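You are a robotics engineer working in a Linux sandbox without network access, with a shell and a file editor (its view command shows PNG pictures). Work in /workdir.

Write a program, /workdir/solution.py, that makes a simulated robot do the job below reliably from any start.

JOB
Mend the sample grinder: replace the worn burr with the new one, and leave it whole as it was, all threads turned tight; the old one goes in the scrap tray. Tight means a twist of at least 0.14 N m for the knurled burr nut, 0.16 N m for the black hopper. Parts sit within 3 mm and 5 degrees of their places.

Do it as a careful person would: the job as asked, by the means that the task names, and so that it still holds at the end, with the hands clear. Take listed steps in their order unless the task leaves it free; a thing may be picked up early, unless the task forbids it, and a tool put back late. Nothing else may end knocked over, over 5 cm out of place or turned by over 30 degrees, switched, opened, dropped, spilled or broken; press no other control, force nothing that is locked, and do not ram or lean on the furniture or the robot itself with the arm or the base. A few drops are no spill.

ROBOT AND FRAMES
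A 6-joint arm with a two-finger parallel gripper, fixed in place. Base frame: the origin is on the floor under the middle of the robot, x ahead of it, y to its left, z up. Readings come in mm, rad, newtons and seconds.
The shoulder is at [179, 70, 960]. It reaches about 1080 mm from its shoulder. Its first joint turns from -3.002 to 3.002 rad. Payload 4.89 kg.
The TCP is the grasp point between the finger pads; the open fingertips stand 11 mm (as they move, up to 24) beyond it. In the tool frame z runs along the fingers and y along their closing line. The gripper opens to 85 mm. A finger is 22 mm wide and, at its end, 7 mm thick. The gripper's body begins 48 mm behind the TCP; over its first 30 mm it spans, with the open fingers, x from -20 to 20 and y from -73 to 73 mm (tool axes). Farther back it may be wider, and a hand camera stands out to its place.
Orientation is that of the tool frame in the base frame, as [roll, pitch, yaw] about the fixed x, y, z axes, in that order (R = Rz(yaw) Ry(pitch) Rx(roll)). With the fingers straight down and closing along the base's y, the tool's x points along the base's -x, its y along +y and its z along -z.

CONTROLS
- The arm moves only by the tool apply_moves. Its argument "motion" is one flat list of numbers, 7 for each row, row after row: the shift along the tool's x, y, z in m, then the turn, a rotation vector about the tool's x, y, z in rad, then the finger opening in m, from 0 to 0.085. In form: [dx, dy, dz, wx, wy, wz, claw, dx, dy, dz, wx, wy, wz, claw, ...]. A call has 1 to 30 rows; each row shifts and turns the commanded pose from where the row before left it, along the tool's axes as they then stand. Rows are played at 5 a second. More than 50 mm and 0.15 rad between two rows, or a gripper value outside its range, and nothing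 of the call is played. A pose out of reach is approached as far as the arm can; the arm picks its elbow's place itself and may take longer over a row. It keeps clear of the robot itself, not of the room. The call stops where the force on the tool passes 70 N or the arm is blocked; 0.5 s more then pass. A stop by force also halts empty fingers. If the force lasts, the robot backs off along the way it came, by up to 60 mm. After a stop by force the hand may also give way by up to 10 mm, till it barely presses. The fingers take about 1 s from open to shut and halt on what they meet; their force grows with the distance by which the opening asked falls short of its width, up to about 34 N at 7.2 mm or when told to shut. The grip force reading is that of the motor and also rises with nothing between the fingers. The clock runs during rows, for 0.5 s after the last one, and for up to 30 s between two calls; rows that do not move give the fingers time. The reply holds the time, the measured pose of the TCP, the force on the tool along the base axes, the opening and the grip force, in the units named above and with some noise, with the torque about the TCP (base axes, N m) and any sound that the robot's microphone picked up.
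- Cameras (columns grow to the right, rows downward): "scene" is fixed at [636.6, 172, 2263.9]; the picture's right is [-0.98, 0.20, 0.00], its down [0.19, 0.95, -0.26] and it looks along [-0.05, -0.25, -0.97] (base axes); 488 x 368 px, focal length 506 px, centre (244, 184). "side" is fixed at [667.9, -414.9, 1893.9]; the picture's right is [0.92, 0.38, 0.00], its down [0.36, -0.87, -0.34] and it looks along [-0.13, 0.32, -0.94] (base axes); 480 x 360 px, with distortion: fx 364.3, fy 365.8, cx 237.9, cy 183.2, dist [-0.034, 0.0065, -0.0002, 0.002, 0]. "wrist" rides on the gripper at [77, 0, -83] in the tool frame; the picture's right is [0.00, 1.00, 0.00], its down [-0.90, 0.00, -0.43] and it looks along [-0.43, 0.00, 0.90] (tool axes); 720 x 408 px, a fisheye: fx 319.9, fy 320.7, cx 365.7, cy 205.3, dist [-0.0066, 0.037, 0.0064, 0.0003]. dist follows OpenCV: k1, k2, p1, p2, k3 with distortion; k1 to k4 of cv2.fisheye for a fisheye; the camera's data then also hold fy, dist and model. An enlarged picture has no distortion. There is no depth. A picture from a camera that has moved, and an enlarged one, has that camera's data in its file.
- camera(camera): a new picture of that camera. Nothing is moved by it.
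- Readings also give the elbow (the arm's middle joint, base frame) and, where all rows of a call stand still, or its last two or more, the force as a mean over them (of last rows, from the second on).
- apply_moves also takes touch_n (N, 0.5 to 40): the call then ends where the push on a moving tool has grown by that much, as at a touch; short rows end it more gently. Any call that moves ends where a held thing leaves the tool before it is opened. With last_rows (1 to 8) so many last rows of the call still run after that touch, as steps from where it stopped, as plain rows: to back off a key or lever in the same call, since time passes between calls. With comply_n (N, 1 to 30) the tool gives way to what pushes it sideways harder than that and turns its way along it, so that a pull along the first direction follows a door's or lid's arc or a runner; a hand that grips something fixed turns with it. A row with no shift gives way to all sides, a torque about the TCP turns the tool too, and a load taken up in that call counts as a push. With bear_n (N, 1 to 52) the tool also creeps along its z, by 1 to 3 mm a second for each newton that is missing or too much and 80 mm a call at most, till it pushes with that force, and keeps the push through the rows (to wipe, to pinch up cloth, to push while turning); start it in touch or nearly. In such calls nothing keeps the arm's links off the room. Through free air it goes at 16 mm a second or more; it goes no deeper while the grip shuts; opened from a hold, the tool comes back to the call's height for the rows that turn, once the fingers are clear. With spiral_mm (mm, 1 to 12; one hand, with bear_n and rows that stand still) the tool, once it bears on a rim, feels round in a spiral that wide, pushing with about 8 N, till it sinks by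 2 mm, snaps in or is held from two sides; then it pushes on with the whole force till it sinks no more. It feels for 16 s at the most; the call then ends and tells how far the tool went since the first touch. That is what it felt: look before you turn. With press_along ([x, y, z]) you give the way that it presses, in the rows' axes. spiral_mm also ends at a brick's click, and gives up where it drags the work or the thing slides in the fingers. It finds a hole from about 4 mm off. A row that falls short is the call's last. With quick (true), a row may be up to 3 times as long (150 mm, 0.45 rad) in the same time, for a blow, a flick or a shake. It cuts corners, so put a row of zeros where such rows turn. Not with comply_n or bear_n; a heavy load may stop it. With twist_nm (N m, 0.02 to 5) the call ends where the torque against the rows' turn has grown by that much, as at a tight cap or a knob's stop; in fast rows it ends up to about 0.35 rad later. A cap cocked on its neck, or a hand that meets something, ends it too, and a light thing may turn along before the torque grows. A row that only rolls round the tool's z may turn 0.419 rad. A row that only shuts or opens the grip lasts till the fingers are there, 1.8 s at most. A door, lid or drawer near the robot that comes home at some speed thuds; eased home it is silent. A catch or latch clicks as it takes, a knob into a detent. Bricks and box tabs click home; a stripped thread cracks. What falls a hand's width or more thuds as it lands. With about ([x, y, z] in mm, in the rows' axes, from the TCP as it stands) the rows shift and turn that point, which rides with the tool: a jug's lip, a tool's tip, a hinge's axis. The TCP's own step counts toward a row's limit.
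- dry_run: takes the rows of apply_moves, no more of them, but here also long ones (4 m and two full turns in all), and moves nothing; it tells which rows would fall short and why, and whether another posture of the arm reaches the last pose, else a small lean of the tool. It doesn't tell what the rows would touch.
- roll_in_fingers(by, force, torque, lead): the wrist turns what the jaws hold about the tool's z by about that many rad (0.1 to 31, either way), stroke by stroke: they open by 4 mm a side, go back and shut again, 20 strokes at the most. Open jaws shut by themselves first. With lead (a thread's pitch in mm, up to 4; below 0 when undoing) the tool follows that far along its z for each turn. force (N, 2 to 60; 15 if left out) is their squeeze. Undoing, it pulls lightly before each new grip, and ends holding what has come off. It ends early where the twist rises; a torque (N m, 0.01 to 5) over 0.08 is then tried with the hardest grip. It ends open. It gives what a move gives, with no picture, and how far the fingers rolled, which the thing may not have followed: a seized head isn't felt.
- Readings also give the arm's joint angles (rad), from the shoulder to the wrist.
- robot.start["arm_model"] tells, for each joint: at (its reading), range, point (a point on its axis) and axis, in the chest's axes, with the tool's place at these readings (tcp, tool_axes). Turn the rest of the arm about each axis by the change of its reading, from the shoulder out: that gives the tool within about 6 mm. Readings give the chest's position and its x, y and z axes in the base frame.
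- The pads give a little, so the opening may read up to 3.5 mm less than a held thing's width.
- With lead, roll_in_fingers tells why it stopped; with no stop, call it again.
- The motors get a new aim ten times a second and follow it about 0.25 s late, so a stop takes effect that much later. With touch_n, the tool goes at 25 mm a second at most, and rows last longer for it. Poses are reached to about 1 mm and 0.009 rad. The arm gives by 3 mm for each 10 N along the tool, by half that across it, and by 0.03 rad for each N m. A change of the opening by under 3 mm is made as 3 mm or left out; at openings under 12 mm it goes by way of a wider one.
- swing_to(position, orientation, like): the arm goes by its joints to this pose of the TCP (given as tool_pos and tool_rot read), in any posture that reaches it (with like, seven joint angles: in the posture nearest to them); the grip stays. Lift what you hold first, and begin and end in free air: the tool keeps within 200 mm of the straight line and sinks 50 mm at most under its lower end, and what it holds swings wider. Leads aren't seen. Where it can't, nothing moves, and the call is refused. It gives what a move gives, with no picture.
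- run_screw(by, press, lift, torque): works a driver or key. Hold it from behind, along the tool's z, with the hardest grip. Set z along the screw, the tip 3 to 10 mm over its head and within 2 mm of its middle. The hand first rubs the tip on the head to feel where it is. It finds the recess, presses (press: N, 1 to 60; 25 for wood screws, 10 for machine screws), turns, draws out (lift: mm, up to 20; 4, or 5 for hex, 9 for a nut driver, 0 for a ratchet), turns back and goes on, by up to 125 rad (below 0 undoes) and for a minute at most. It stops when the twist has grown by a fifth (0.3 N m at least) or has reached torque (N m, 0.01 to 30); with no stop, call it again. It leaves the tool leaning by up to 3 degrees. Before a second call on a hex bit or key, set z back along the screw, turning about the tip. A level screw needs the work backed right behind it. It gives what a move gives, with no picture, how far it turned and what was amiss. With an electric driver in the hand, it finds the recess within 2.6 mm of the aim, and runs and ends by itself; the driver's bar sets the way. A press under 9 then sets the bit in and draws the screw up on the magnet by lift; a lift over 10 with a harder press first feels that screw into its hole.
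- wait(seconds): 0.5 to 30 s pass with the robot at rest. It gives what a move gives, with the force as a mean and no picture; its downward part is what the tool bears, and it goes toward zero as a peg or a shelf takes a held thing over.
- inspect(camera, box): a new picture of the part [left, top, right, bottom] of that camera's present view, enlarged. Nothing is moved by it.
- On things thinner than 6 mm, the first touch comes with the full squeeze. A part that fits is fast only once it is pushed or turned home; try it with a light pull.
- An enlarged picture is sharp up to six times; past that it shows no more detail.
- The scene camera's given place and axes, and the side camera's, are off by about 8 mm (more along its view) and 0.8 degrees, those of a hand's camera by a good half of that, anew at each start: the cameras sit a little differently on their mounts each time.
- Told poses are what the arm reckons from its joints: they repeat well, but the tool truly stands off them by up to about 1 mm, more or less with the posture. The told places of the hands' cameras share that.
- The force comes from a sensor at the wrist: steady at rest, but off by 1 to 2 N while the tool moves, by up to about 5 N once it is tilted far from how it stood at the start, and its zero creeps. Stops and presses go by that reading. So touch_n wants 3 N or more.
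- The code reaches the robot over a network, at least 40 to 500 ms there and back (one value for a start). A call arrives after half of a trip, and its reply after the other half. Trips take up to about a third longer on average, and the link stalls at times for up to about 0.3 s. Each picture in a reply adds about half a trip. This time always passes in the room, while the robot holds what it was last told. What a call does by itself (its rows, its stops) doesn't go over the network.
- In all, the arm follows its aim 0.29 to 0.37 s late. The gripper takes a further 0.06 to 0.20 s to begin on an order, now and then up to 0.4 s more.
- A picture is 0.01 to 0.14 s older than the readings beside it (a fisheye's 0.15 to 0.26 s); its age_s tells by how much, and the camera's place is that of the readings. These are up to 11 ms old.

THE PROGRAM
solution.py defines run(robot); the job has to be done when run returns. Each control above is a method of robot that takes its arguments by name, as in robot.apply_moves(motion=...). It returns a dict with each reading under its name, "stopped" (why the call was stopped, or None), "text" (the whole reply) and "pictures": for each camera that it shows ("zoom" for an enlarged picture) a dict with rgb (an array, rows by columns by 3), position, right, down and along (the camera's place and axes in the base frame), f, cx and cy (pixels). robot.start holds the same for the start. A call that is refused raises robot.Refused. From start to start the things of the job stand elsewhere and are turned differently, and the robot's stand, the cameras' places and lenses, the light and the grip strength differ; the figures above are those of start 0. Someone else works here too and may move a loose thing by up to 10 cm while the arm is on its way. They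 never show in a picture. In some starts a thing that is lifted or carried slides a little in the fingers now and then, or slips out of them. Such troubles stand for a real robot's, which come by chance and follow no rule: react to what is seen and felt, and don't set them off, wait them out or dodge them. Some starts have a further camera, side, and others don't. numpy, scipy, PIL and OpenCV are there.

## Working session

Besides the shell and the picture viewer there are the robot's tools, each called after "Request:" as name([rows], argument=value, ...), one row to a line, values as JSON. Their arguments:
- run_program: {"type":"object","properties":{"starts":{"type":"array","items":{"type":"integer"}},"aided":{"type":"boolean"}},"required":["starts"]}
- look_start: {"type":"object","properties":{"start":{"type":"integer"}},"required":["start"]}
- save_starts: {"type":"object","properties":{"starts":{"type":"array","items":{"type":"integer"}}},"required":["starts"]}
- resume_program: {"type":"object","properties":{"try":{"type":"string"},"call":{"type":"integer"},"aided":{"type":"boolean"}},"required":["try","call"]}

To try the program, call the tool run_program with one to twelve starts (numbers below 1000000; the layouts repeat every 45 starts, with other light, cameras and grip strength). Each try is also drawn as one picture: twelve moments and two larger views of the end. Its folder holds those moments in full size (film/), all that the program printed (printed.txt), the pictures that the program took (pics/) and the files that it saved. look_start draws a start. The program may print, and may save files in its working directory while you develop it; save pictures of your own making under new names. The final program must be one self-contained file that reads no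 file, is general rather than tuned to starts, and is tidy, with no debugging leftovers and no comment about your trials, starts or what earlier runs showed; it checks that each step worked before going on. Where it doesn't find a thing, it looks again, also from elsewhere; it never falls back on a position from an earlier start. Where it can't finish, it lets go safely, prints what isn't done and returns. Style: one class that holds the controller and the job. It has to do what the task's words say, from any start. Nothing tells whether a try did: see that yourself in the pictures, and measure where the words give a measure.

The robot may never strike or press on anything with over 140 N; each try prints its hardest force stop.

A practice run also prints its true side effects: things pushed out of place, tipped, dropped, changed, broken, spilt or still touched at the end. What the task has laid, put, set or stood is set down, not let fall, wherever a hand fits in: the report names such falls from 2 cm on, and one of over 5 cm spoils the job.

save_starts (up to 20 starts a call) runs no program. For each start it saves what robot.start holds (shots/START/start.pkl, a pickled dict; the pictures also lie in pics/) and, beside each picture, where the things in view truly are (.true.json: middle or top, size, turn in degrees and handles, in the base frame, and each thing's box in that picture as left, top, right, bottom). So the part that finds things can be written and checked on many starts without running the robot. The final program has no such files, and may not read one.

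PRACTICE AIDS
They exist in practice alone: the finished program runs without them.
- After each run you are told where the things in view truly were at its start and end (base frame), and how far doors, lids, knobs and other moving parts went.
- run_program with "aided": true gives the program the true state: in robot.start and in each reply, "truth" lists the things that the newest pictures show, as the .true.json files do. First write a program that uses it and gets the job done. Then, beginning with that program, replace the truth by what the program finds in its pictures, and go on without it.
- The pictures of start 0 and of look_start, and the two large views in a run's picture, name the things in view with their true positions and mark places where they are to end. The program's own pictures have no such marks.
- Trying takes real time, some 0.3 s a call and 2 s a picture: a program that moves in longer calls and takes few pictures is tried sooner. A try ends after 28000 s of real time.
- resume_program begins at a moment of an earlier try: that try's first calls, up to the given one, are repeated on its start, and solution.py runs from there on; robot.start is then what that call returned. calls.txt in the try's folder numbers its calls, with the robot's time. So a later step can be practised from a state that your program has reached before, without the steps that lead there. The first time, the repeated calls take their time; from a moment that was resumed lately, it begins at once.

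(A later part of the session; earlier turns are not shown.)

Request:
run_program(starts=[11,14,65,66,67,68,69,70,71,72,73,74], aided=true)

```text
start 11: the program ran to its end; ended at 596 s after 299 calls; force stops 0; side effects: none; picture: runs/031_start11/film.png
truly, at the start (base frame, mm): sample grinder middle [775.0, -230.0, 999.0], turned 162.0 degrees; new burr middle [657.0, -141.0, 922.0], turned 82.0 degrees; red cutting ring middle [768.0, -252.0, 1061.0], turned 162.0 degrees; knurled burr nut middle [768.0, -252.0, 1084.0], turned 162.0 degrees; black hopper middle [768.0, -252.0, 1088.0], turned 162.0 degrees; scrap top [951.0, -163.0, 914.0], turned 178.0 degrees
truly, at the end (base frame, mm): sample grinder middle [775.0, -230.0, 999.0], turned 162.0 degrees; new burr middle [768.0, -251.0, 1065.0], turned 78.0 degrees; black hopper middle [768.0, -252.0, 1089.0], turned 37.0 degrees; worn burr middle [950.0, -165.0, 926.0], turned 138.0 degrees; scrap top [951.0, -163.0, 914.0], turned 178.0 degrees; scrap tray middle [951.0, -163.0, 921.0], turned 178.0 degrees; grinder leaflet middle [798.0, -483.0, 1043.0], turned 177.0 degrees; top sink unit drawer middle [996.0, -272.0, 777.0], slid to 0.0 (shut 0.0, open 475.0); tea towel middle [1251.0, -320.0, 911.0], its own corners [[1046.0, -162.0, 911.0], [1043.0, -463.0, 911.0], [1446.0, -472.0, 911.0], [1448.0, -171.0, 911.0]], 100% lying open
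truly, parts that move: top sink unit drawer slides from 0 (shut) to 475 (open) mm: 0 at the start, 0 to 0 on the way, 0 at the end; second sink unit drawer slides from 0 (shut) to 475 (open) mm: 0 at the start, 0 to 0 on the way, 0 at the end
The grinder is mended.

start 14: the program ran to its end; ended at 728 s after 388 calls; force stops 0; side effects: none; picture: runs/031_start14/film.png
truly, at the start (base frame, mm): sample grinder middle [464.0, -253.0, 999.0], turned -178.0 degrees; new burr middle [679.0, -103.0, 922.0], turned 166.0 degrees; red cutting ring middle [465.0, -276.0, 1061.0], turned -178.0 degrees; knurled burr nut middle [465.0, -275.0, 1084.0], turned -178.0 degrees; black hopper middle [465.0, -275.0, 1088.0], turned -178.0 degrees; worn burr middle [465.0, -276.0, 1065.0], turned -178.0 degrees; scrap top [592.0, -152.0, 914.0], turned 93.0 degrees; grinder leaflet middle [604.0, -500.0, 1043.0], turned -174.0 degrees
truly, at the end (base frame, mm): sample grinder middle [464.0, -253.0, 999.0], turned -178.0 degrees; new burr middle [465.0, -276.0, 1065.0], turned 153.0 degrees; black hopper middle [465.0, -276.0, 1089.0], turned 58.0 degrees; worn burr middle [593.0, -153.0, 926.0], turned -141.0 degrees; scrap top [592.0, -152.0, 914.0], turned 93.0 degrees; scrap tray middle [592.0, -152.0, 921.0], turned 93.0 degrees; grinder leaflet middle [604.0, -500.0, 1043.0], turned -174.0 degrees; top sink unit drawer middle [796.0, -272.0, 777.0], slid to 0.0 (shut 0.0, open 475.0)
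truly, parts that move: top sink unit drawer slides from 0 (shut) to 475 (open) mm: 0 at the start, 0 to 0 on the way, 0 at the end; second sink unit drawer slides from 0 (shut) to 475 (open) mm: 0 at the start, 0 to 0 on the way, 0 at the end
Setback: the new burr slipped out of the fingers.
The grinder is mended.

start 65: the program ran to its end; ended at 649 s after 297 calls; force stops 0; side effects: none; picture: runs/031_start65/film.png
truly, at the start (base frame, mm): sample grinder middle [536.0, -262.0, 999.0], turned -180.0 degrees; new burr middle [723.0, -284.0, 922.0], turned 172.0 degrees; red cutting ring middle [536.0, -285.0, 1061.0], turned -180.0 degrees; knurled burr nut middle [536.0, -285.0, 1084.0], turned -180.0 degrees; black hopper middle [536.0, -285.0, 1088.0], turned -180.0 degrees; worn burr middle [536.0, -285.0, 1065.0], turned -180.0 degrees; scrap top [693.0, -140.0, 914.0], turned -148.0 degrees
truly, at the end (base frame, mm): sample grinder middle [536.0, -262.0, 999.0], turned -180.0 degrees; new burr middle [537.0, -285.0, 1065.0], turned 163.0 degrees; red cutting ring middle [536.0, -285.0, 1061.0], turned -156.0 degrees; knurled burr nut middle [536.0, -284.0, 1084.0], turned 142.0 degrees; black hopper middle [536.0, -284.0, 1089.0], turned -13.0 degrees; worn burr middle [695.0, -141.0, 926.0], turned -160.0 degrees; scrap top [693.0, -140.0, 914.0], turned -148.0 degrees; scrap tray middle [693.0, -140.0, 921.0], turned -148.0 degrees; grinder leaflet middle [630.0, -482.0, 1043.0], turned 179.0 degrees; top sink unit drawer middle [846.0, -272.0, 777.0], slid to 0.0 (shut 0.0, open 475.0)
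truly, parts that move: top sink unit drawer slides from 0 (shut) to 475 (open) mm: 0 at the start, 0 to 0 on the way, 0 at the end; second sink unit drawer slides from 0 (shut) to 475 (open) mm: 0 at the start, 0 to 0 on the way, 0 at the end
The grinder is mended.

start 66: the program ran to its end; ended at 797 s after 459 calls; force stops 0; side effects: none; picture: runs/031_start66/film.png
truly, at the start (base frame, mm): sample grinder middle [485.0, -331.0, 999.0], turned 152.0 degrees; new burr middle [569.0, -132.0, 922.0], turned 39.0 degrees; red cutting ring middle [474.0, -351.0, 1061.0], turned 152.0 degrees; knurled burr nut middle [474.0, -351.0, 1084.0], turned 152.0 degrees; black hopper middle [474.0, -351.0, 1088.0], turned 152.0 degrees; worn burr middle [474.0, -351.0, 1065.0], turned 152.0 degrees; scrap top [768.0, -323.0, 914.0], turned 68.0 degrees
truly, at the end (base frame, mm): sample grinder middle [484.0, -331.0, 999.0], turned 152.0 degrees; new burr middle [474.0, -352.0, 1065.0], turned 17.0 degrees; red cutting ring middle [474.0, -352.0, 1061.0], turned 134.0 degrees; knurled burr nut middle [474.0, -351.0, 1084.0], turned 95.0 degrees; black hopper middle [474.0, -351.0, 1089.0], turned 22.0 degrees; worn burr middle [770.0, -324.0, 926.0], turned 138.0 degrees; scrap top [768.0, -323.0, 914.0], turned 68.0 degrees; scrap tray middle [768.0, -323.0, 921.0], turned 68.0 degrees; grinder leaflet middle [628.0, -545.0, 1043.0], turned 180.0 degrees; tea towel middle [1051.0, -370.0, 911.0], its own corners [[846.0, -212.0, 911.0], [843.0, -513.0, 911.0], [1246.0, -522.0, 911.0], [1248.0, -221.0, 911.0]], 100% lying open; top sink unit drawer middle [796.0, -322.0, 777.0], slid to 0.0 (shut 0.0, open 475.0)
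truly, parts that move: top sink unit drawer slides from 0 (shut) to 475 (open) mm: 0 at the start, 0 to 0 on the way, 0 at the end; second sink unit drawer slides from 0 (shut) to 475 (open) mm: 0 at the start, 0 to 0 on the way, 0 at the end
Setback: the new burr slipped out of the fingers.
Setback: the new burr slipped out of the fingers.
The grinder is mended.

start 67: the program ran to its end; ended at 650 s after 313 calls; force stops 0; side effects: none; picture: runs/031_start67/film.png
truly, at the start (base frame, mm): sample grinder middle [704.0, -246.0, 999.0], turned -169.0 degrees; new burr middle [854.0, -36.0, 922.0], turned 78.0 degrees; red cutting ring middle [709.0, -268.0, 1061.0], turned -169.0 degrees; knurled burr nut middle [709.0, -268.0, 1084.0], turned -169.0 degrees; black hopper middle [709.0, -268.0, 1088.0], turned -169.0 degrees; scrap top [918.0, -190.0, 914.0], turned 53.0 degrees
truly, at the end (base frame, mm): sample grinder middle [704.0, -246.0, 999.0], turned -169.0 degrees; new burr middle [708.0, -267.0, 1065.0], turned 53.0 degrees; red cutting ring middle [708.0, -267.0, 1061.0], turned 122.0 degrees; knurled burr nut middle [708.0, -268.0, 1084.0], turned -156.0 degrees; black hopper middle [708.0, -268.0, 1089.0], turned 109.0 degrees; worn burr middle [919.0, -191.0, 926.0], turned -157.0 degrees; scrap top [918.0, -190.0, 914.0], turned 53.0 degrees; scrap tray middle [918.0, -190.0, 921.0], turned 53.0 degrees; grinder leaflet middle [779.0, -451.0, 1043.0], turned 180.0 degrees; top sink unit drawer middle [996.0, -222.0, 777.0], slid to 0.0 (shut 0.0, open 475.0); tea towel middle [1251.0, -270.0, 911.0], its own corners [[1046.0, -112.0, 911.0], [1043.0, -413.0, 911.0], [1446.0, -422.0, 911.0], [1448.0,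 -121.0, 911.0]], 100% lying open
truly, parts that move: top sink unit drawer slides from 0 (shut) to 475 (open) mm: 0 at the start, 0 to 0 on the way, 0 at the end; second sink unit drawer slides from 0 (shut) to 475 (open) mm: 0 at the start, 0 to 0 on the way, 0 at the end
Setback: the fingers did not get hold of the hopper.
The grinder is mended.

start 68: the program ran to its end; ended at 594 s after 303 calls; force stops 0; side effects: none; picture: runs/031_start68/film.png
truly, at the start (base frame, mm): sample grinder middle [684.0, -246.0, 999.0], turned -180.0 degrees; new burr middle [559.0, -226.0, 922.0], turned 87.0 degrees; red cutting ring middle [684.0, -268.0, 1061.0], turned -180.0 degrees; knurled burr nut middle [684.0, -268.0, 1084.0], turned -180.0 degrees; black hopper middle [684.0, -268.0, 1088.0], turned -180.0 degrees; scrap top [897.0, -260.0, 914.0], turned 15.0 degrees
truly, at the end (base frame, mm): sample grinder middle [684.0, -246.0, 999.0], turned -180.0 degrees; new burr middle [684.0, -268.0, 1065.0], turned 96.0 degrees; red cutting ring middle [685.0, -268.0, 1061.0], turned -180.0 degrees; knurled burr nut middle [684.0, -268.0, 1084.0], turned 170.0 degrees; black hopper middle [684.0, -268.0, 1089.0], turned 61.0 degrees; worn burr middle [897.0, -260.0, 926.0], turned 173.0 degrees; scrap top [897.0, -260.0, 914.0], turned 15.0 degrees; scrap tray middle [897.0, -260.0, 921.0], turned 15.0 degrees; top sink unit drawer middle [946.0, -372.0, 777.0], slid to 0.0 (shut 0.0, open 475.0); grinder leaflet middle [776.0, -624.0, 1043.0], turned 178.0 degrees; tea towel middle [1201.0, -420.0, 911.0], its own corners [[996.0, -262.0, 911.0], [993.0, -563.0, 911.0], [1396.0, -572.0, 911.0], [1398.0, -271.0, 911.0]],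 100% lying open
truly, parts that move: top sink unit drawer slides from 0 (shut) to 475 (open) mm: 0 at the start, 0 to 0 on the way, 0 at the end; second sink unit drawer slides from 0 (shut) to 475 (open) mm: 0 at the start, 0 to 0 on the way, 0 at the end
The grinder is mended.

start 69: the program ran to its end; ended at 654 s after 304 calls; force stops 0; side effects: none; picture: runs/031_start69/film.png
truly, at the start (base frame, mm): sample grinder middle [613.0, -286.0, 999.0], turned -151.0 degrees; new burr middle [703.0, -120.0, 922.0], turned 169.0 degrees; red cutting ring middle [624.0, -306.0, 1061.0], turned -151.0 degrees; knurled burr nut middle [624.0, -306.0, 1084.0], turned -151.0 degrees; black hopper middle [624.0, -306.0, 1088.0], turned -151.0 degrees; worn burr middle [624.0, -306.0, 1065.0], turned -151.0 degrees; scrap top [810.0, -179.0, 914.0], turned 176.0 degrees
truly, at the end (base frame, mm): sample grinder middle [613.0, -286.0, 999.0], turned -151.0 degrees; new burr middle [624.0, -306.0, 1065.0], turned 148.0 degrees; red cutting ring middle [624.0, -306.0, 1061.0], turned -152.0 degrees; knurled burr nut middle [623.0, -306.0, 1084.0], turned -167.0 degrees; black hopper middle [623.0, -306.0, 1089.0], turned 85.0 degrees; worn burr middle [811.0, -180.0, 926.0], turned -167.0 degrees; scrap top [810.0, -179.0, 914.0], turned 176.0 degrees; scrap tray middle [810.0, -179.0, 921.0], turned 176.0 degrees; tea towel middle [1101.0, -320.0, 911.0], its own corners [[896.0, -162.0, 911.0], [893.0, -463.0, 911.0], [1296.0, -472.0, 911.0], [1298.0, -171.0, 911.0]], 100% lying open; top sink unit drawer middle [846.0, -272.0, 777.0], slid to 0.0 (shut 0.0, open 475.0); grinder leaflet middle [663.0, -518.0, 1043.0], turned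 -179.0 degrees
truly, parts that move: top sink unit drawer slides from 0 (shut) to 475 (open) mm: 0 at the start, 0 to 0 on the way, 0 at the end; second sink unit drawer slides from 0 (shut) to 475 (open) mm: 0 at the start, 0 to 0 on the way, 0 at the end
The grinder is mended.

start 70: the program ran to its end; ended at 625 s after 297 calls; force stops 0; side effects: none; picture: runs/031_start70/film.png
truly, at the start (base frame, mm): sample grinder middle [553.0, -407.0, 999.0], turned 170.0 degrees; new burr middle [469.0, -252.0, 922.0], turned 154.0 degrees; red cutting ring middle [549.0, -430.0, 1061.0], turned 170.0 degrees; knurled burr nut middle [549.0, -430.0, 1084.0], turned 170.0 degrees; black hopper middle [549.0, -430.0, 1088.0], turned 170.0 degrees; worn burr middle [549.0, -430.0, 1065.0], turned 170.0 degrees; scrap top [658.0, -201.0, 914.0], turned 175.0 degrees
truly, at the end (base frame, mm): sample grinder middle [553.0, -407.0, 999.0], turned 170.0 degrees; new burr middle [549.0, -429.0, 1065.0], turned 141.0 degrees; red cutting ring middle [549.0, -429.0, 1061.0], turned 144.0 degrees; knurled burr nut middle [549.0, -430.0, 1084.0], turned 63.0 degrees; black hopper middle [549.0, -430.0, 1089.0], turned 46.0 degrees; worn burr middle [660.0, -203.0, 926.0], turned 151.0 degrees; scrap top [658.0, -201.0, 914.0], turned 175.0 degrees; scrap tray middle [658.0, -201.0, 921.0], turned 175.0 degrees; top sink unit drawer middle [796.0, -372.0, 777.0], slid to 0.0 (shut 0.0, open 475.0); grinder leaflet middle [599.0, -624.0, 1043.0], turned -178.0 degrees
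truly, parts that move: top sink unit drawer slides from 0 (shut) to 475 (open) mm: 0 at the start, 0 to 0 on the way, 0 at the end; second sink unit drawer slides from 0 (shut) to 475 (open) mm: 0 at the start, 0 to 0 on the way, 0 at the end
The grinder is mended.

start 71: the program ran to its end; ended at 600 s after 301 calls; force stops 0; side effects: none; picture: runs/031_start71/film.png
truly, at the start (base frame, mm): sample grinder middle [726.0, -266.0, 999.0], turned -179.0 degrees; new burr middle [751.0, -117.0, 922.0], turned -123.0 degrees; red cutting ring middle [727.0, -289.0, 1061.0], turned -179.0 degrees; knurled burr nut middle [727.0, -289.0, 1084.0], turned -179.0 degrees; black hopper middle [727.0, -289.0, 1088.0], turned -179.0 degrees; scrap top [914.0, -113.0, 914.0], turned -158.0 degrees
truly, at the end (base frame, mm): sample grinder middle [727.0, -266.0, 999.0], turned -179.0 degrees; new burr middle [727.0, -288.0, 1065.0], turned -131.0 degrees; black hopper middle [727.0, -289.0, 1089.0], turned 60.0 degrees; worn burr middle [915.0, -114.0, 926.0], turned -178.0 degrees; scrap top [914.0, -113.0, 914.0], turned -158.0 degrees; scrap tray middle [914.0, -113.0, 921.0], turned -158.0 degrees; grinder leaflet middle [805.0, -484.0, 1043.0], turned 175.0 degrees; top sink unit drawer middle [996.0, -272.0, 777.0], slid to 0.0 (shut 0.0, open 475.0)
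truly, parts that move: top sink unit drawer slides from 0 (shut) to 475 (open) mm: 0 at the start, 0 to 0 on the way, 0 at the end; second sink unit drawer slides from 0 (shut) to 475 (open) mm: 0 at the start, 0 to 0 on the way, 0 at the end
The grinder is mended.

start 72: the program ran to its end; ended at 751 s after 322 calls; force stops 0; side effects: none; picture: runs/031_start72/film.png
truly, at the start (base frame, mm): sample grinder middle [754.0, 175.0, 999.0], turned -136.0 degrees; new burr middle [808.0, 301.0, 922.0], turned -135.0 degrees; red cutting ring middle [769.0, 159.0, 1061.0], turned -136.0 degrees; knurled burr nut middle [769.0, 159.0, 1084.0], turned -136.0 degrees; black hopper middle [769.0, 159.0, 1088.0], turned -136.0 degrees; worn burr middle [769.0, 159.0, 1065.0], turned -136.0 degrees; scrap top [704.0, 403.0, 914.0], turned -160.0 degrees
truly, at the end (base frame, mm): sample grinder middle [753.0, 174.0, 999.0], turned -133.0 degrees; new burr middle [769.0, 159.0, 1065.0], turned -149.0 degrees; red cutting ring middle [769.0, 158.0, 1061.0], turned -156.0 degrees; knurled burr nut middle [769.0, 158.0, 1084.0], turned 119.0 degrees; black hopper middle [769.0, 158.0, 1089.0], turned -11.0 degrees; worn burr middle [706.0, 403.0, 926.0], turned -165.0 degrees; scrap top [704.0, 403.0, 914.0], turned -160.0 degrees; scrap tray middle [704.0, 403.0, 921.0], turned -160.0 degrees; top sink unit drawer middle [861.0, 336.0, 777.0], slid to 0.0 (shut 0.0, open 475.0); tea towel middle [1075.0, 481.0, 911.0], its own corners [[819.0, 449.0, 911.0], [1030.0, 234.0, 911.0], [1321.0, 512.0, 911.0], [1110.0, 727.0, 911.0]], 100% lying open
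truly, parts that move: top sink unit drawer slides from 0 (shut) to 475 (open) mm: 0 at the start, 0 to 0 on the way, 0 at the end; second sink unit drawer slides from 0 (shut) to 475 (open) mm: 0 at the start, 0 to 0 on the way, 0 at the end
Setback: the hopper slipped out of the fingers.
The grinder is mended.

start 73: the program ran to its end; ended at 595 s after 298 calls; force stops 0; side effects: none; picture: runs/031_start73/film.png
truly, at the start (base frame, mm): sample grinder middle [627.0, -265.0, 999.0], turned -144.0 degrees; new burr middle [443.0, -196.0, 922.0], turned -162.0 degrees; red cutting ring middle [641.0, -283.0, 1061.0], turned -144.0 degrees; knurled burr nut middle [641.0, -283.0, 1084.0], turned -144.0 degrees; black hopper middle [641.0, -283.0, 1088.0], turned -144.0 degrees; worn burr middle [641.0, -283.0, 1065.0], turned -144.0 degrees; scrap top [814.0, -283.0, 914.0], turned 170.0 degrees
truly, at the end (base frame, mm): sample grinder middle [627.0, -265.0, 999.0], turned -144.0 degrees; new burr middle [641.0, -283.0, 1065.0], turned -156.0 degrees; red cutting ring middle [641.0, -283.0, 1061.0], turned -122.0 degrees; knurled burr nut middle [641.0, -283.0, 1084.0], turned 111.0 degrees; black hopper middle [641.0, -283.0, 1089.0], turned 22.0 degrees; worn burr middle [814.0, -284.0, 926.0], turned 119.0 degrees; scrap top [814.0, -283.0, 914.0], turned 170.0 degrees; scrap tray middle [814.0, -283.0, 921.0], turned 170.0 degrees; grinder leaflet middle [654.0, -533.0, 1043.0], turned -172.0 degrees; tea towel middle [1101.0, -370.0, 911.0], its own corners [[896.0, -212.0, 911.0], [893.0, -513.0, 911.0], [1296.0, -522.0, 911.0], [1298.0, -221.0, 911.0]], 100% lying open; top sink unit drawer middle [846.0,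 -322.0, 777.0], slid to 0.0 (shut 0.0, open 475.0)
truly, parts that move: top sink unit drawer slides from 0 (shut) to 475 (open) mm: 0 at the start, 0 to 0 on the way, 0 at the end; second sink unit drawer slides from 0 (shut) to 475 (open) mm: 0 at the start, 0 to 0 on the way, 0 at the end
The grinder is mended.

start 74: the program ran to its end; ended at 803 s after 350 calls; force stops 0; side effects: none; picture: runs/031_start74/film.png
truly, at the start (base frame, mm): sample grinder middle [707.0, -276.0, 999.0], turned -174.0 degrees; new burr middle [567.0, -267.0, 922.0], turned -48.0 degrees; red cutting ring middle [709.0, -298.0, 1061.0], turned -174.0 degrees; knurled burr nut middle [709.0, -298.0, 1084.0], turned -174.0 degrees; black hopper middle [709.0, -298.0, 1088.0], turned -174.0 degrees; worn burr middle [709.0, -298.0, 1065.0], turned -174.0 degrees; scrap top [875.0, -239.0, 914.0], turned 153.0 degrees
truly, at the end (base frame, mm): sample grinder middle [707.0, -276.0, 999.0], turned -174.0 degrees; new burr middle [710.0, -298.0, 1065.0], turned -4.0 degrees; black hopper middle [709.0, -298.0, 1089.0], turned 15.0 degrees; worn burr middle [875.0, -238.0, 926.0], turned 110.0 degrees; scrap top [875.0, -239.0, 914.0], turned 153.0 degrees; scrap tray middle [875.0, -239.0, 921.0], turned 153.0 degrees; grinder leaflet middle [735.0, -554.0, 1043.0], turned 178.0 degrees; top sink unit drawer middle [946.0, -372.0, 777.0], slid to 0.0 (shut 0.0, open 475.0); tea towel middle [1201.0, -420.0, 911.0], its own corners [[996.0, -262.0, 911.0], [993.0, -563.0, 911.0], [1396.0, -572.0, 911.0], [1398.0, -271.0, 911.0]], 100% lying open
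truly, parts that move: top sink unit drawer slides from 0 (shut) to 475 (open) mm: 0 at the start, 0 to 0 on the way, 0 at the end; second sink unit drawer slides from 0 (shut) to 475 (open) mm: 0 at the start, 0 to 0 on the way, 0 at the end
Setback: the new burr slipped out of the fingers.
The grinder is mended.
```

```bash
cd /workdir; for s in 14 66 74; do echo == $s; sed -n '/> fit new burr/,/> fit nut/p' runs/031_start$s/log.txt | grep -v "! \|> clear\|> find_loose\|look_at\|m neck\|> pick" | cut -c1-160; done; echo == 67; grep -B8 -A12 "did not get hold" runs/031_start67/log.txt | head -24 | cut -c1-170
```

```text
== 14
 139  294.5 > fit new burr
 144  301.2    m new burr r=0.94 q=1.00 c=(680.0 -102.5 929.2) n=(0.0 0.0) err(1.0 0.5 -4.8) truetilt 0 (-0.21 -0.31)True
 146  304.4    m new burr r=0.78 q=0.99 c=(680.2 -102.1 931.8) n=(0.0 0.0) err(1.2 0.9 -2.2) truetilt 0 (-0.16 -0.22)True
 150  313.2    ~ {} stopped in row 2: the held thing left the tool p (679.1 -102.0 954.8) F (0.9 0.7 0.3) op 24.4
 150  313.2 > lose new burr (679.1 -102.0 954.8)
 152  317.9 > fit new burr
 155  320.7    m new burr r=0.90 q=0.95 c=(592.7 -154.0 935.2) n=(0.0 0.0) err(-80.3 -52.0 1.2) truetilt 0 (0.27 0.37)False
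 156  320.7    m new burr r=0.88 q=1.00 c=(674.2 -102.0 928.9) n=(0.0 0.0) err(1.2 -0.0 -5.1) truetilt 0 (-0.18 -0.27)True
 164  338.5    lie new burr score 0.79 c=(672.4 -102.5 922.0) n=(0.00 0.00 1.00) tilt 0 err (-0.6 -0.5 -0.0) truetilt 0 yaw 167.0
 166  357.5    m new burr r=0.76 q=1.00 c=(674.5 -101.7 931.6) n=(0.0 0.0) err(1.5 0.3 -2.4) truetilt 0 (-0.16 -0.22)True
 171  372.2 > look_in_hand
 172  372.2    m new burr r=0.82 q=0.98 c=(465.6 -274.4 1135.5) n=(2.0 -0.4) err(-0.8 0.6 -0.5) truetilt 1 (-0.16 -0.19)True
 173  372.2    m new burr r=0.78 q=0.97 c=(465.5 -274.4 1135.6) n=(2.1 -0.4) err(-0.9 0.7 -0.4) truetilt 1 (-0.16 -0.20)True
 173  372.2 < look_in_hand True foot (1.0 -0.2 25.5) n (-1.7 0.6)
 173  372.2 > insert new burr (0.4)
 175  378.9    ~ {'touch_n': 4.0} stopped in row 17: touch p (464.9 -275.7 1081.1) F (0.1 0.1 -0.5) op 32.5
 175  378.9 < insert foot-axis (-0.4 -0.5 145.5) F (0.1 0.1 -0.5) aimerr (-0.3 -0.5 -0.1)
 180  384.5    m new burr r=0.70 q=0.80 c=(465.5 -275.5 1077.9) n=(0.0 0.0) err(-0.5 0.5 0.9) truetilt 0 (-0.16 -0.20)True
 180  384.5 > fit nut
== 66
 144  285.6 > fit new burr
 149  292.5    m new burr r=0.95 q=1.00 c=(569.8 -132.1 929.6) n=(0.0 0.0) err(0.8 -0.1 -4.4) truetilt 0 (-0.19 -0.28)True
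 151  296.7    m new burr r=0.95 q=1.00 c=(569.9 -130.7 932.0) n=(0.0 0.0) err(0.9 1.3 -2.0) truetilt 0 (-0.19 -0.28)True
 156  306.4    ~ {} stopped in row 6: the held thing left the tool p (585.6 -182.2 1011.4) F (-0.3 0.0 -0.5) op 23.9
 156  306.4 > lose new burr (585.6 -182.2 1011.4)
 158  310.2 > fit new burr
 161  314.1    m new burr r=0.94 q=1.00 c=(633.8 -190.5 929.5) n=(0.0 0.0) err(1.8 -0.5 -4.5) truetilt 0 (-0.18 -0.26)True
 169  330.9    lie new burr score 0.74 c=(631.4 -190.7 921.8) n=(0.00 0.00 1.00) tilt 0 err (-0.6 -0.7 -0.2) truetilt 0 yaw 50.0
 171  350.2    m new burr r=0.88 q=1.00 c=(633.2 -190.4 932.0) n=(0.0 0.0) err(1.2 -0.4 -2.0) truetilt 0 (-0.15 -0.18)True
 176  358.9    ~ {} stopped in row 1: the held thing left the tool p (632.1 -189.9 958.4) F (-0.4 0.0 -0.2) op 23.9
 176  358.9 > lose new burr (632.1 -189.9 958.4)
 178  363.4 > fit new burr
 181  365.7    m new burr r=0.76 q=0.98 c=(567.3 -211.5 900.6) n=(0.0 0.0) err(-61.7 -24.5 -33.4) truetilt 0 (0.09 0.88)False
 182  365.7    m new burr r=0.85 q=1.00 c=(629.1 -187.9 929.5) n=(0.0 0.0) err(0.1 -0.9 -4.5) truetilt 0 (-0.17 -0.24)True
 190  383.6    lie new burr score 0.73 c=(628.4 -187.4 921.8) n=(0.00 0.00 1.00) tilt 0 err (-0.6 -0.4 -0.2) truetilt 0 yaw 47.0
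 192  402.1    m new burr r=0.88 q=1.00 c=(629.5 -188.1 931.8) n=(0.0 0.0) err(0.5 -1.1 -2.2) truetilt 0 (-0.15 -0.18)True
 197  416.4 > look_in_hand
 198  416.4    m new burr r=0.83 q=0.99 c=(474.4 -350.9 1136.1) n=(0.7 -1.2) err(-0.7 0.3 0.1) truetilt 0 (-0.16 -0.18)True
 199  416.4    m new burr r=0.83 q=0.99 c=(474.3 -351.0 1136.1) n=(0.6 -1.3) err(0.2 0.3 0.1) truetilt 0 (-0.16 -0.18)True
 199  416.4 < look_in_hand True foot (0.5 -0.2 25.0) n (-1.4 -0.0)
 199  416.4 > insert new burr (-0.0)
 201  423.2    ~ {'touch_n': 4.0} stopped in row 18: touch p (473.8 -351.3 1078.5) F (0.7 -0.2 0.2) op 32.4
 201  423.2 < insert foot-axis (-0.0 -0.5 143.7) F (0.7 -0.2 0.2) aimerr (-0.0 -0.4 -0.0)
 206  428.4    m new burr r=0.63 q=0.82 c=(474.0 -351.4 1078.3) n=(0.0 0.0) err(-0.0 0.6 1.3) truetilt 0 (-0.17 -0.24)True
 206  428.4 > fit nut
== 74
 137  315.6 > fit new burr
 142  322.7    m new burr r=0.90 q=1.00 c=(569.0 -267.7 929.3) n=(0.0 0.0) err(2.0 -0.7 -4.7) truetilt 0 (-0.18 -0.26)True
 144  326.6    m new burr r=0.82 q=1.00 c=(569.1 -267.8 931.6) n=(0.0 0.0) err(2.1 -0.8 -2.4) truetilt 0 (-0.17 -0.21)True
 149  339.0    ~ {} stopped in row 11: the held thing left the tool p (573.5 -298.0 1043.9) F (0.6 0.6 -0.6) op 24.5
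 149  339.0 > lose new burr (573.5 -298.0 1043.9)
 151  342.8 > fit new burr
 154  345.5    m new burr r=0.57 q=0.95 c=(596.3 -447.7 900.5) n=(0.0 0.0) err(14.3 -180.7 -35.5) truetilt 110 (0.10 0.93)False
 162  365.2    lie new burr score 0.55 c=(582.9 -266.5 925.6) n=(0.00 0.94 -0.34) tilt 110 err (0.9 0.5 1.6) truetilt 110 yaw -14.0
 162  365.2 > turn_over new burr
 166  391.4 > lay_down
 168  399.9    ~ {'touch_n': 4.0} stopped in row 14: touch p (512.0 -278.8 937.0) F (0.6 -3.4 -0.5) op 33.8
 174  411.3    m new burr r=0.79 q=1.00 c=(515.4 -279.5 929.2) n=(0.0 0.0) err(1.4 -1.5 -4.8) truetilt 0 (-0.17 -0.22)True
 182  430.7    lie new burr score 0.74 c=(514.9 -278.3 922.8) n=(0.00 0.00 1.00) tilt 0 err (0.9 -0.3 0.8) truetilt 0 yaw -12.0
 184  449.1    m new burr r=0.93 q=1.00 c=(516.7 -277.9 931.6) n=(0.0 0.0) err(2.7 0.1 -2.4) truetilt 0 (-0.21 -0.33)True
 189  465.8 > look_in_hand
 190  465.8    m new burr r=0.76 q=0.99 c=(709.7 -297.6 1136.9) n=(1.1 1.0) err(0.5 0.1 0.9) truetilt 0 (-0.17 -0.24)True
 191  465.8    m new burr r=0.72 q=0.99 c=(709.7 -297.8 1136.9) n=(1.2 1.1) err(0.4 -0.0 0.9) truetilt 0 (-0.17 -0.25)True
 191  465.8 < look_in_hand True foot (1.3 -0.7 24.9) n (-2.2 0.3)
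 191  465.8 > insert new burr (1.2)
 193  472.3    ~ {'touch_n': 4.0} stopped in row 13: touch p (709.4 -297.6 1091.9) F (-0.8 -0.3 -1.5) op 32.4
 194  474.6    ~ {'touch_n': 4.0} stopped in row 7: touch p (709.4 -297.7 1079.1) F (-0.1 0.0 0.7) op 32.4
 194  474.6 < insert foot-axis (-0.7 -0.7 143.4) F (-0.1 0.0 0.7) aimerr (-0.1 -0.2 0.1)
 199  481.0    m new burr r=0.74 q=0.93 c=(711.4 -297.0 1074.4) n=(0.0 0.0) err(1.4 1.0 -2.6) truetilt 0 (-0.17 -0.24)True
 199  481.0 > fit nut
== 67
 253  524.8 > fit hopper
 253  524.8 > look_at_grinder
 255  526.9    m nut r=0.93 q=1.00 c=(707.9 -267.6 1092.8) n=(0.0 0.0) err(-1.1 0.4 1.3) truetilt 0 (0.06 0.81)True
 255  526.9 < look_at_grinder axis (707.9 -267.6 911.0)
 255  526.9 > pick hopper
 255  526.9 > find_loose hopper
 258  532.3    m hopper r=0.84 q=0.97 c=(658.6 -74.9 996.3) n=(0.0 0.0) err(-1.4 0.1 1.8) truetilt 0 (-0.16 -0.26)True
 260  535.8    m hopper r=0.91 q=1.00 c=(658.7 -75.3 995.6) n=(0.0 0.0) err(-1.3 -0.3 1.1) truetilt 0 (-0.16 -0.26)True
 263  544.4 ! pick InterruptedError('the fingers did not get hold of the hopper')
 263  544.4 ! fit InterruptedError('the fingers did not get hold of the hopper')
 263  544.4 > clear_hand
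 265  548.8 > fit hopper
 265  548.8 > pick hopper
 265  548.8 > find_loose hopper
 268  552.0    m hopper r=0.87 q=0.99 c=(753.0 -95.9 996.2) n=(0.0 0.0) err(-1.0 0.1 1.7) truetilt 0 (-0.15 -0.26)True
 270  555.5    m hopper r=0.82 q=0.97 c=(753.4 -95.8 996.1) n=(0.0 0.0) err(-0.6 0.2 1.6) truetilt 0 (-0.14 -0.23)True
 275  571.7 > look_in_hand
 276  571.7    m hopper r=0.76 q=0.99 c=(707.4 -267.3 1202.0) n=(0.1 0.3) err(-0.6 0.5 0.5) truetilt 0 (-0.14 -0.18)True
 277  571.7    m hopper r=0.80 q=0.98 c=(707.5 -267.3 1202.0) n=(0.1 0.3) err(-0.6 0.4 0.5) truetilt 0 (-0.14 -0.19)True
 277  571.7 < look_in_hand True foot (0.6 -0.2 72.5) n (0.2 -0.2)
 277  571.7 > insert hopper (0.0)
 279  579.9    ~ {'touch_n': 4.0} stopped in row 21: touch p (708.5 -267.1 1123.3) F (0.8 0.3 0.7) op 56.4
```

```bash
cd /workdir && cat > dev/ev.py <<'E'
import glob,re,sys
for f in sorted(sum([glob.glob(a+'/log.txt') for a in sys.argv[1:]],[])):
    name=None; out=[]
    for l in open(f):
        m=re.search(r'   m (hopper|ring|nut|worn burr|new burr)',l)
        if m: name=m.group(1)
        m=re.search(r'look_in_hand (\w+) foot \((.*?)\) n \((.*?)\)',l)
        if m:
            x,y,z=map(float,m.group(2).split()); n=list(map(float,m.group(3).split()))
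            g={'hopper':72,'ring':34,'nut':26,'new burr':25}.get(name,27.5)
            if abs(z-g)>1.6 or abs(x)>2 or abs(y)>2 or m.group(1)=='False': out.append(f'{name}:{m.group(1)[0]} x{x} y{y} dz{z-g:.1f} n{n}')
        m=re.search(r'> lose (.*?) \(',l)
        if m: out.append('LOST '+m.group(1))
        if 'bear_n' in l: out.append('spiral '+name)
        if 'out of reach' in l: out.append('reach')
    if out: print(f[5:-8],out)
E
python3 dev/ev.py 'runs/031_*' 'runs/026_*'; for s in 14 66 74; do sed -n '/> fit new burr/,/> fit nut/p' runs/031_start$s/log.txt | head -3 >/dev/null; grep -m1 "roll" runs/031_start$s/log.txt | cut -c1-120; done
```

```text
026_start11 ['hopper:T x15.9 y2.9 dz0.2 n[-5.7, -1.2]', 'hopper:T x16.3 y1.8 dz0.4 n[-6.5, -0.6]', 'hopper:T x15.1 y-0.4 dz1.2 n[-6.6, 0.2]', 'hopper:T x11.3 y-1.1 dz4.3 n[-5.4, 0.2]']
026_start14 ['ring:T x5.2 y-4.1 dz-0.1 n[-2.2, 5.2]', 'ring:T x7.4 y-1.0 dz0.1 n[-2.3, 6.2]', 'ring:T x10.0 y-1.8 dz0.3 n[-2.4, 5.9]', 'ring:T x15.2 y-3.6 dz0.4 n[-4.2, 6.2]', 'ring:T x1.4 y-0.5 dz15.7 n[-1.9, 0.5]']
026_start24 ['hopper:T x7.3 y-0.6 dz0.1 n[-1.2, 0.5]', 'spiral new burr']
026_start66 ['LOST ring']
031_start14 ['LOST new burr']
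031_start66 ['hopper:T x0.3 y0.3 dz10.0 n[-0.2, 0.2]', 'LOST new burr', 'LOST new burr']
031_start68 ['hopper:T x-0.7 y0.0 dz4.4 n[0.6, -0.1]', 'worn burr:T x-0.4 y0.2 dz4.2 n[-1.0, -0.0]', 'ring:T x-0.3 y0.7 dz4.4 n[0.2, -0.2]']
031_start71 ['hopper:T x-0.4 y-0.3 dz6.8 n[0.3, -0.0]']
031_start72 ['LOST hopper', 'spiral new burr']
031_start74 ['LOST new burr', 'nut:T x-1.0 y-0.4 dz3.7 n[0.1, 0.1]']
  43   83.3    roll -5.5 p-axis (0.0 -0.7 210.2) F (0.4 -0.1 -0.1) Tz -0.04 op 58.0 gf 17.5
  49   86.7    roll -5.5 p-axis (0.0 -0.1 210.2) F (0.3 0.0 -0.1) Tz 0.03 op 58.0 gf 20.7
  41   85.5    roll -5.5 p-axis (-0.3 0.4 210.2) F (0.1 0.3 0.4) Tz -0.02 op 56.5 gf 30.6
```

```bash
cd /workdir && for r in 026_start24 031_start72; do sed -n '/> fit new burr/,/> fit nut/p' runs/$r/log.txt | tail -n 13 | cut -c1-190; done; grep -h "< insert" runs/031_*/log.txt | awk '$7+0<150 && $7+0>141.9 {print $5,$6,$7}' | tr '\n' ' '
```

```text
 144  342.4    m new burr r=0.93 q=1.00 c=(703.8 -120.6 930.3) n=(0.0 0.0) err(0.8 -0.6 -3.7) truetilt 0 (-0.17 -0.31)True
 146  346.9    m new burr r=0.89 q=1.00 c=(704.1 -119.9 932.9) n=(0.0 0.0) err(1.1 0.1 -1.1) truetilt 0 (-0.17 -0.25)True
 151  363.6 > look_in_hand
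 152  363.6    m new burr r=0.65 q=0.99 c=(622.0 -306.1 1127.6) n=(1.9 0.6) err(-1.4 -0.3 1.6) truetilt 0 (-0.14 -0.16)True
 152  363.6 < look_in_hand True foot (0.8 -0.6 24.7) n (-1.6 0.3)
 152  363.6 > insert new burr (0.8)
 154  369.9    ~ {'touch_n': 4.0} stopped in row 17: touch p (623.3 -306.0 1083.0) F (-0.2 1.1 0.7) op 32.3
 155  371.3    ~ {'touch_n': 4.0} stopped in row 3: touch p (623.3 -305.9 1082.7) F (-0.1 1.0 -0.2) op 32.3
 156  378.4    ~ {'bear_n': 8, 'spiral_mm': 3} the tool went since the first touch: [0.1, -0.9, -0.7] | stopped in row 4: it sank and bears again, or is held from two sides p (623.4 -306.6 1
 157  379.7    ~ {'touch_n': 4.0} stopped in row 3: touch p (623.4 -306.6 1081.9) F (-1.1 0.4 0.6) op 32.3
 157  379.7 < insert foot-axis (0.4 -1.0 146.7) F (-1.1 0.4 0.6) aimerr (0.0 0.0 -0.1)
 162  386.1    m new burr r=0.75 q=0.91 c=(624.1 -306.7 1076.2) n=(0.0 0.0) err(0.1 -0.7 -0.8) truetilt 0 (-0.14 -0.16)True
 162  386.1 > fit nut
 166  390.4    m new burr r=0.86 q=0.99 c=(806.9 300.7 931.1) n=(0.0 0.0) err(-1.1 -0.3 -2.9) truetilt 0 (-0.17 -0.21)True
 171  406.4 > look_in_hand
 172  406.4    m new burr r=0.68 q=0.99 c=(767.9 159.4 1135.8) n=(-0.8 -1.1) err(0.0 1.7 -0.2) truetilt 0 (-0.17 -0.20)True
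 173  406.4    m new burr r=0.66 q=0.99 c=(767.9 159.5 1135.9) n=(-0.8 -1.2) err(0.1 1.7 -0.1) truetilt 0 (-0.17 -0.20)True
 173  406.4 < look_in_hand True foot (0.7 -0.4 25.6) n (-1.4 -0.4)
 173  406.4 > insert new burr (-2.0)
 175  413.1    ~ {'touch_n': 4.0} stopped in row 9: touch p (768.9 159.3 1101.0) F (0.4 0.9 -1.1) op 32.3
 176  414.5    ~ {'touch_n': 4.0} stopped in row 3: touch p (768.9 159.4 1100.5) F (0.0 0.2 -1.0) op 32.3
 177  429.2    ~ {'bear_n': 8, 'spiral_mm': 3} the tool went since the first touch: [0.0, 0.9, -0.7] | stopped in row 4: it sank and bears again, or is held from two sides p (768.7 160.1 107
 178  430.7    ~ {'touch_n': 4.0} stopped in row 2: touch p (768.7 160.1 1077.3) F (-0.1 -0.2 0.8) op 32.3
 178  430.7 < insert foot-axis (0.2 1.3 142.3) F (-0.1 -0.2 0.8) aimerr (0.0 0.0 0.0)
 183  437.2    m new burr r=0.78 q=0.94 c=(767.8 158.6 1073.7) n=(0.0 0.0) err(-1.2 -0.4 -3.3) truetilt 0 (-0.17 -0.23)True
 183  437.2 > fit nut
```

```bash
cd /workdir && ls && diff dev/main.py dev/main_v6.py && wc -l dev/main.py
```

```text
build.sh
dev
m.png
m2.png
m_scene.png
mk.sh
mont.py
mont2.py
pics
runs
shots
show_true.py
solution.py
start0
1542 dev/main.py
```

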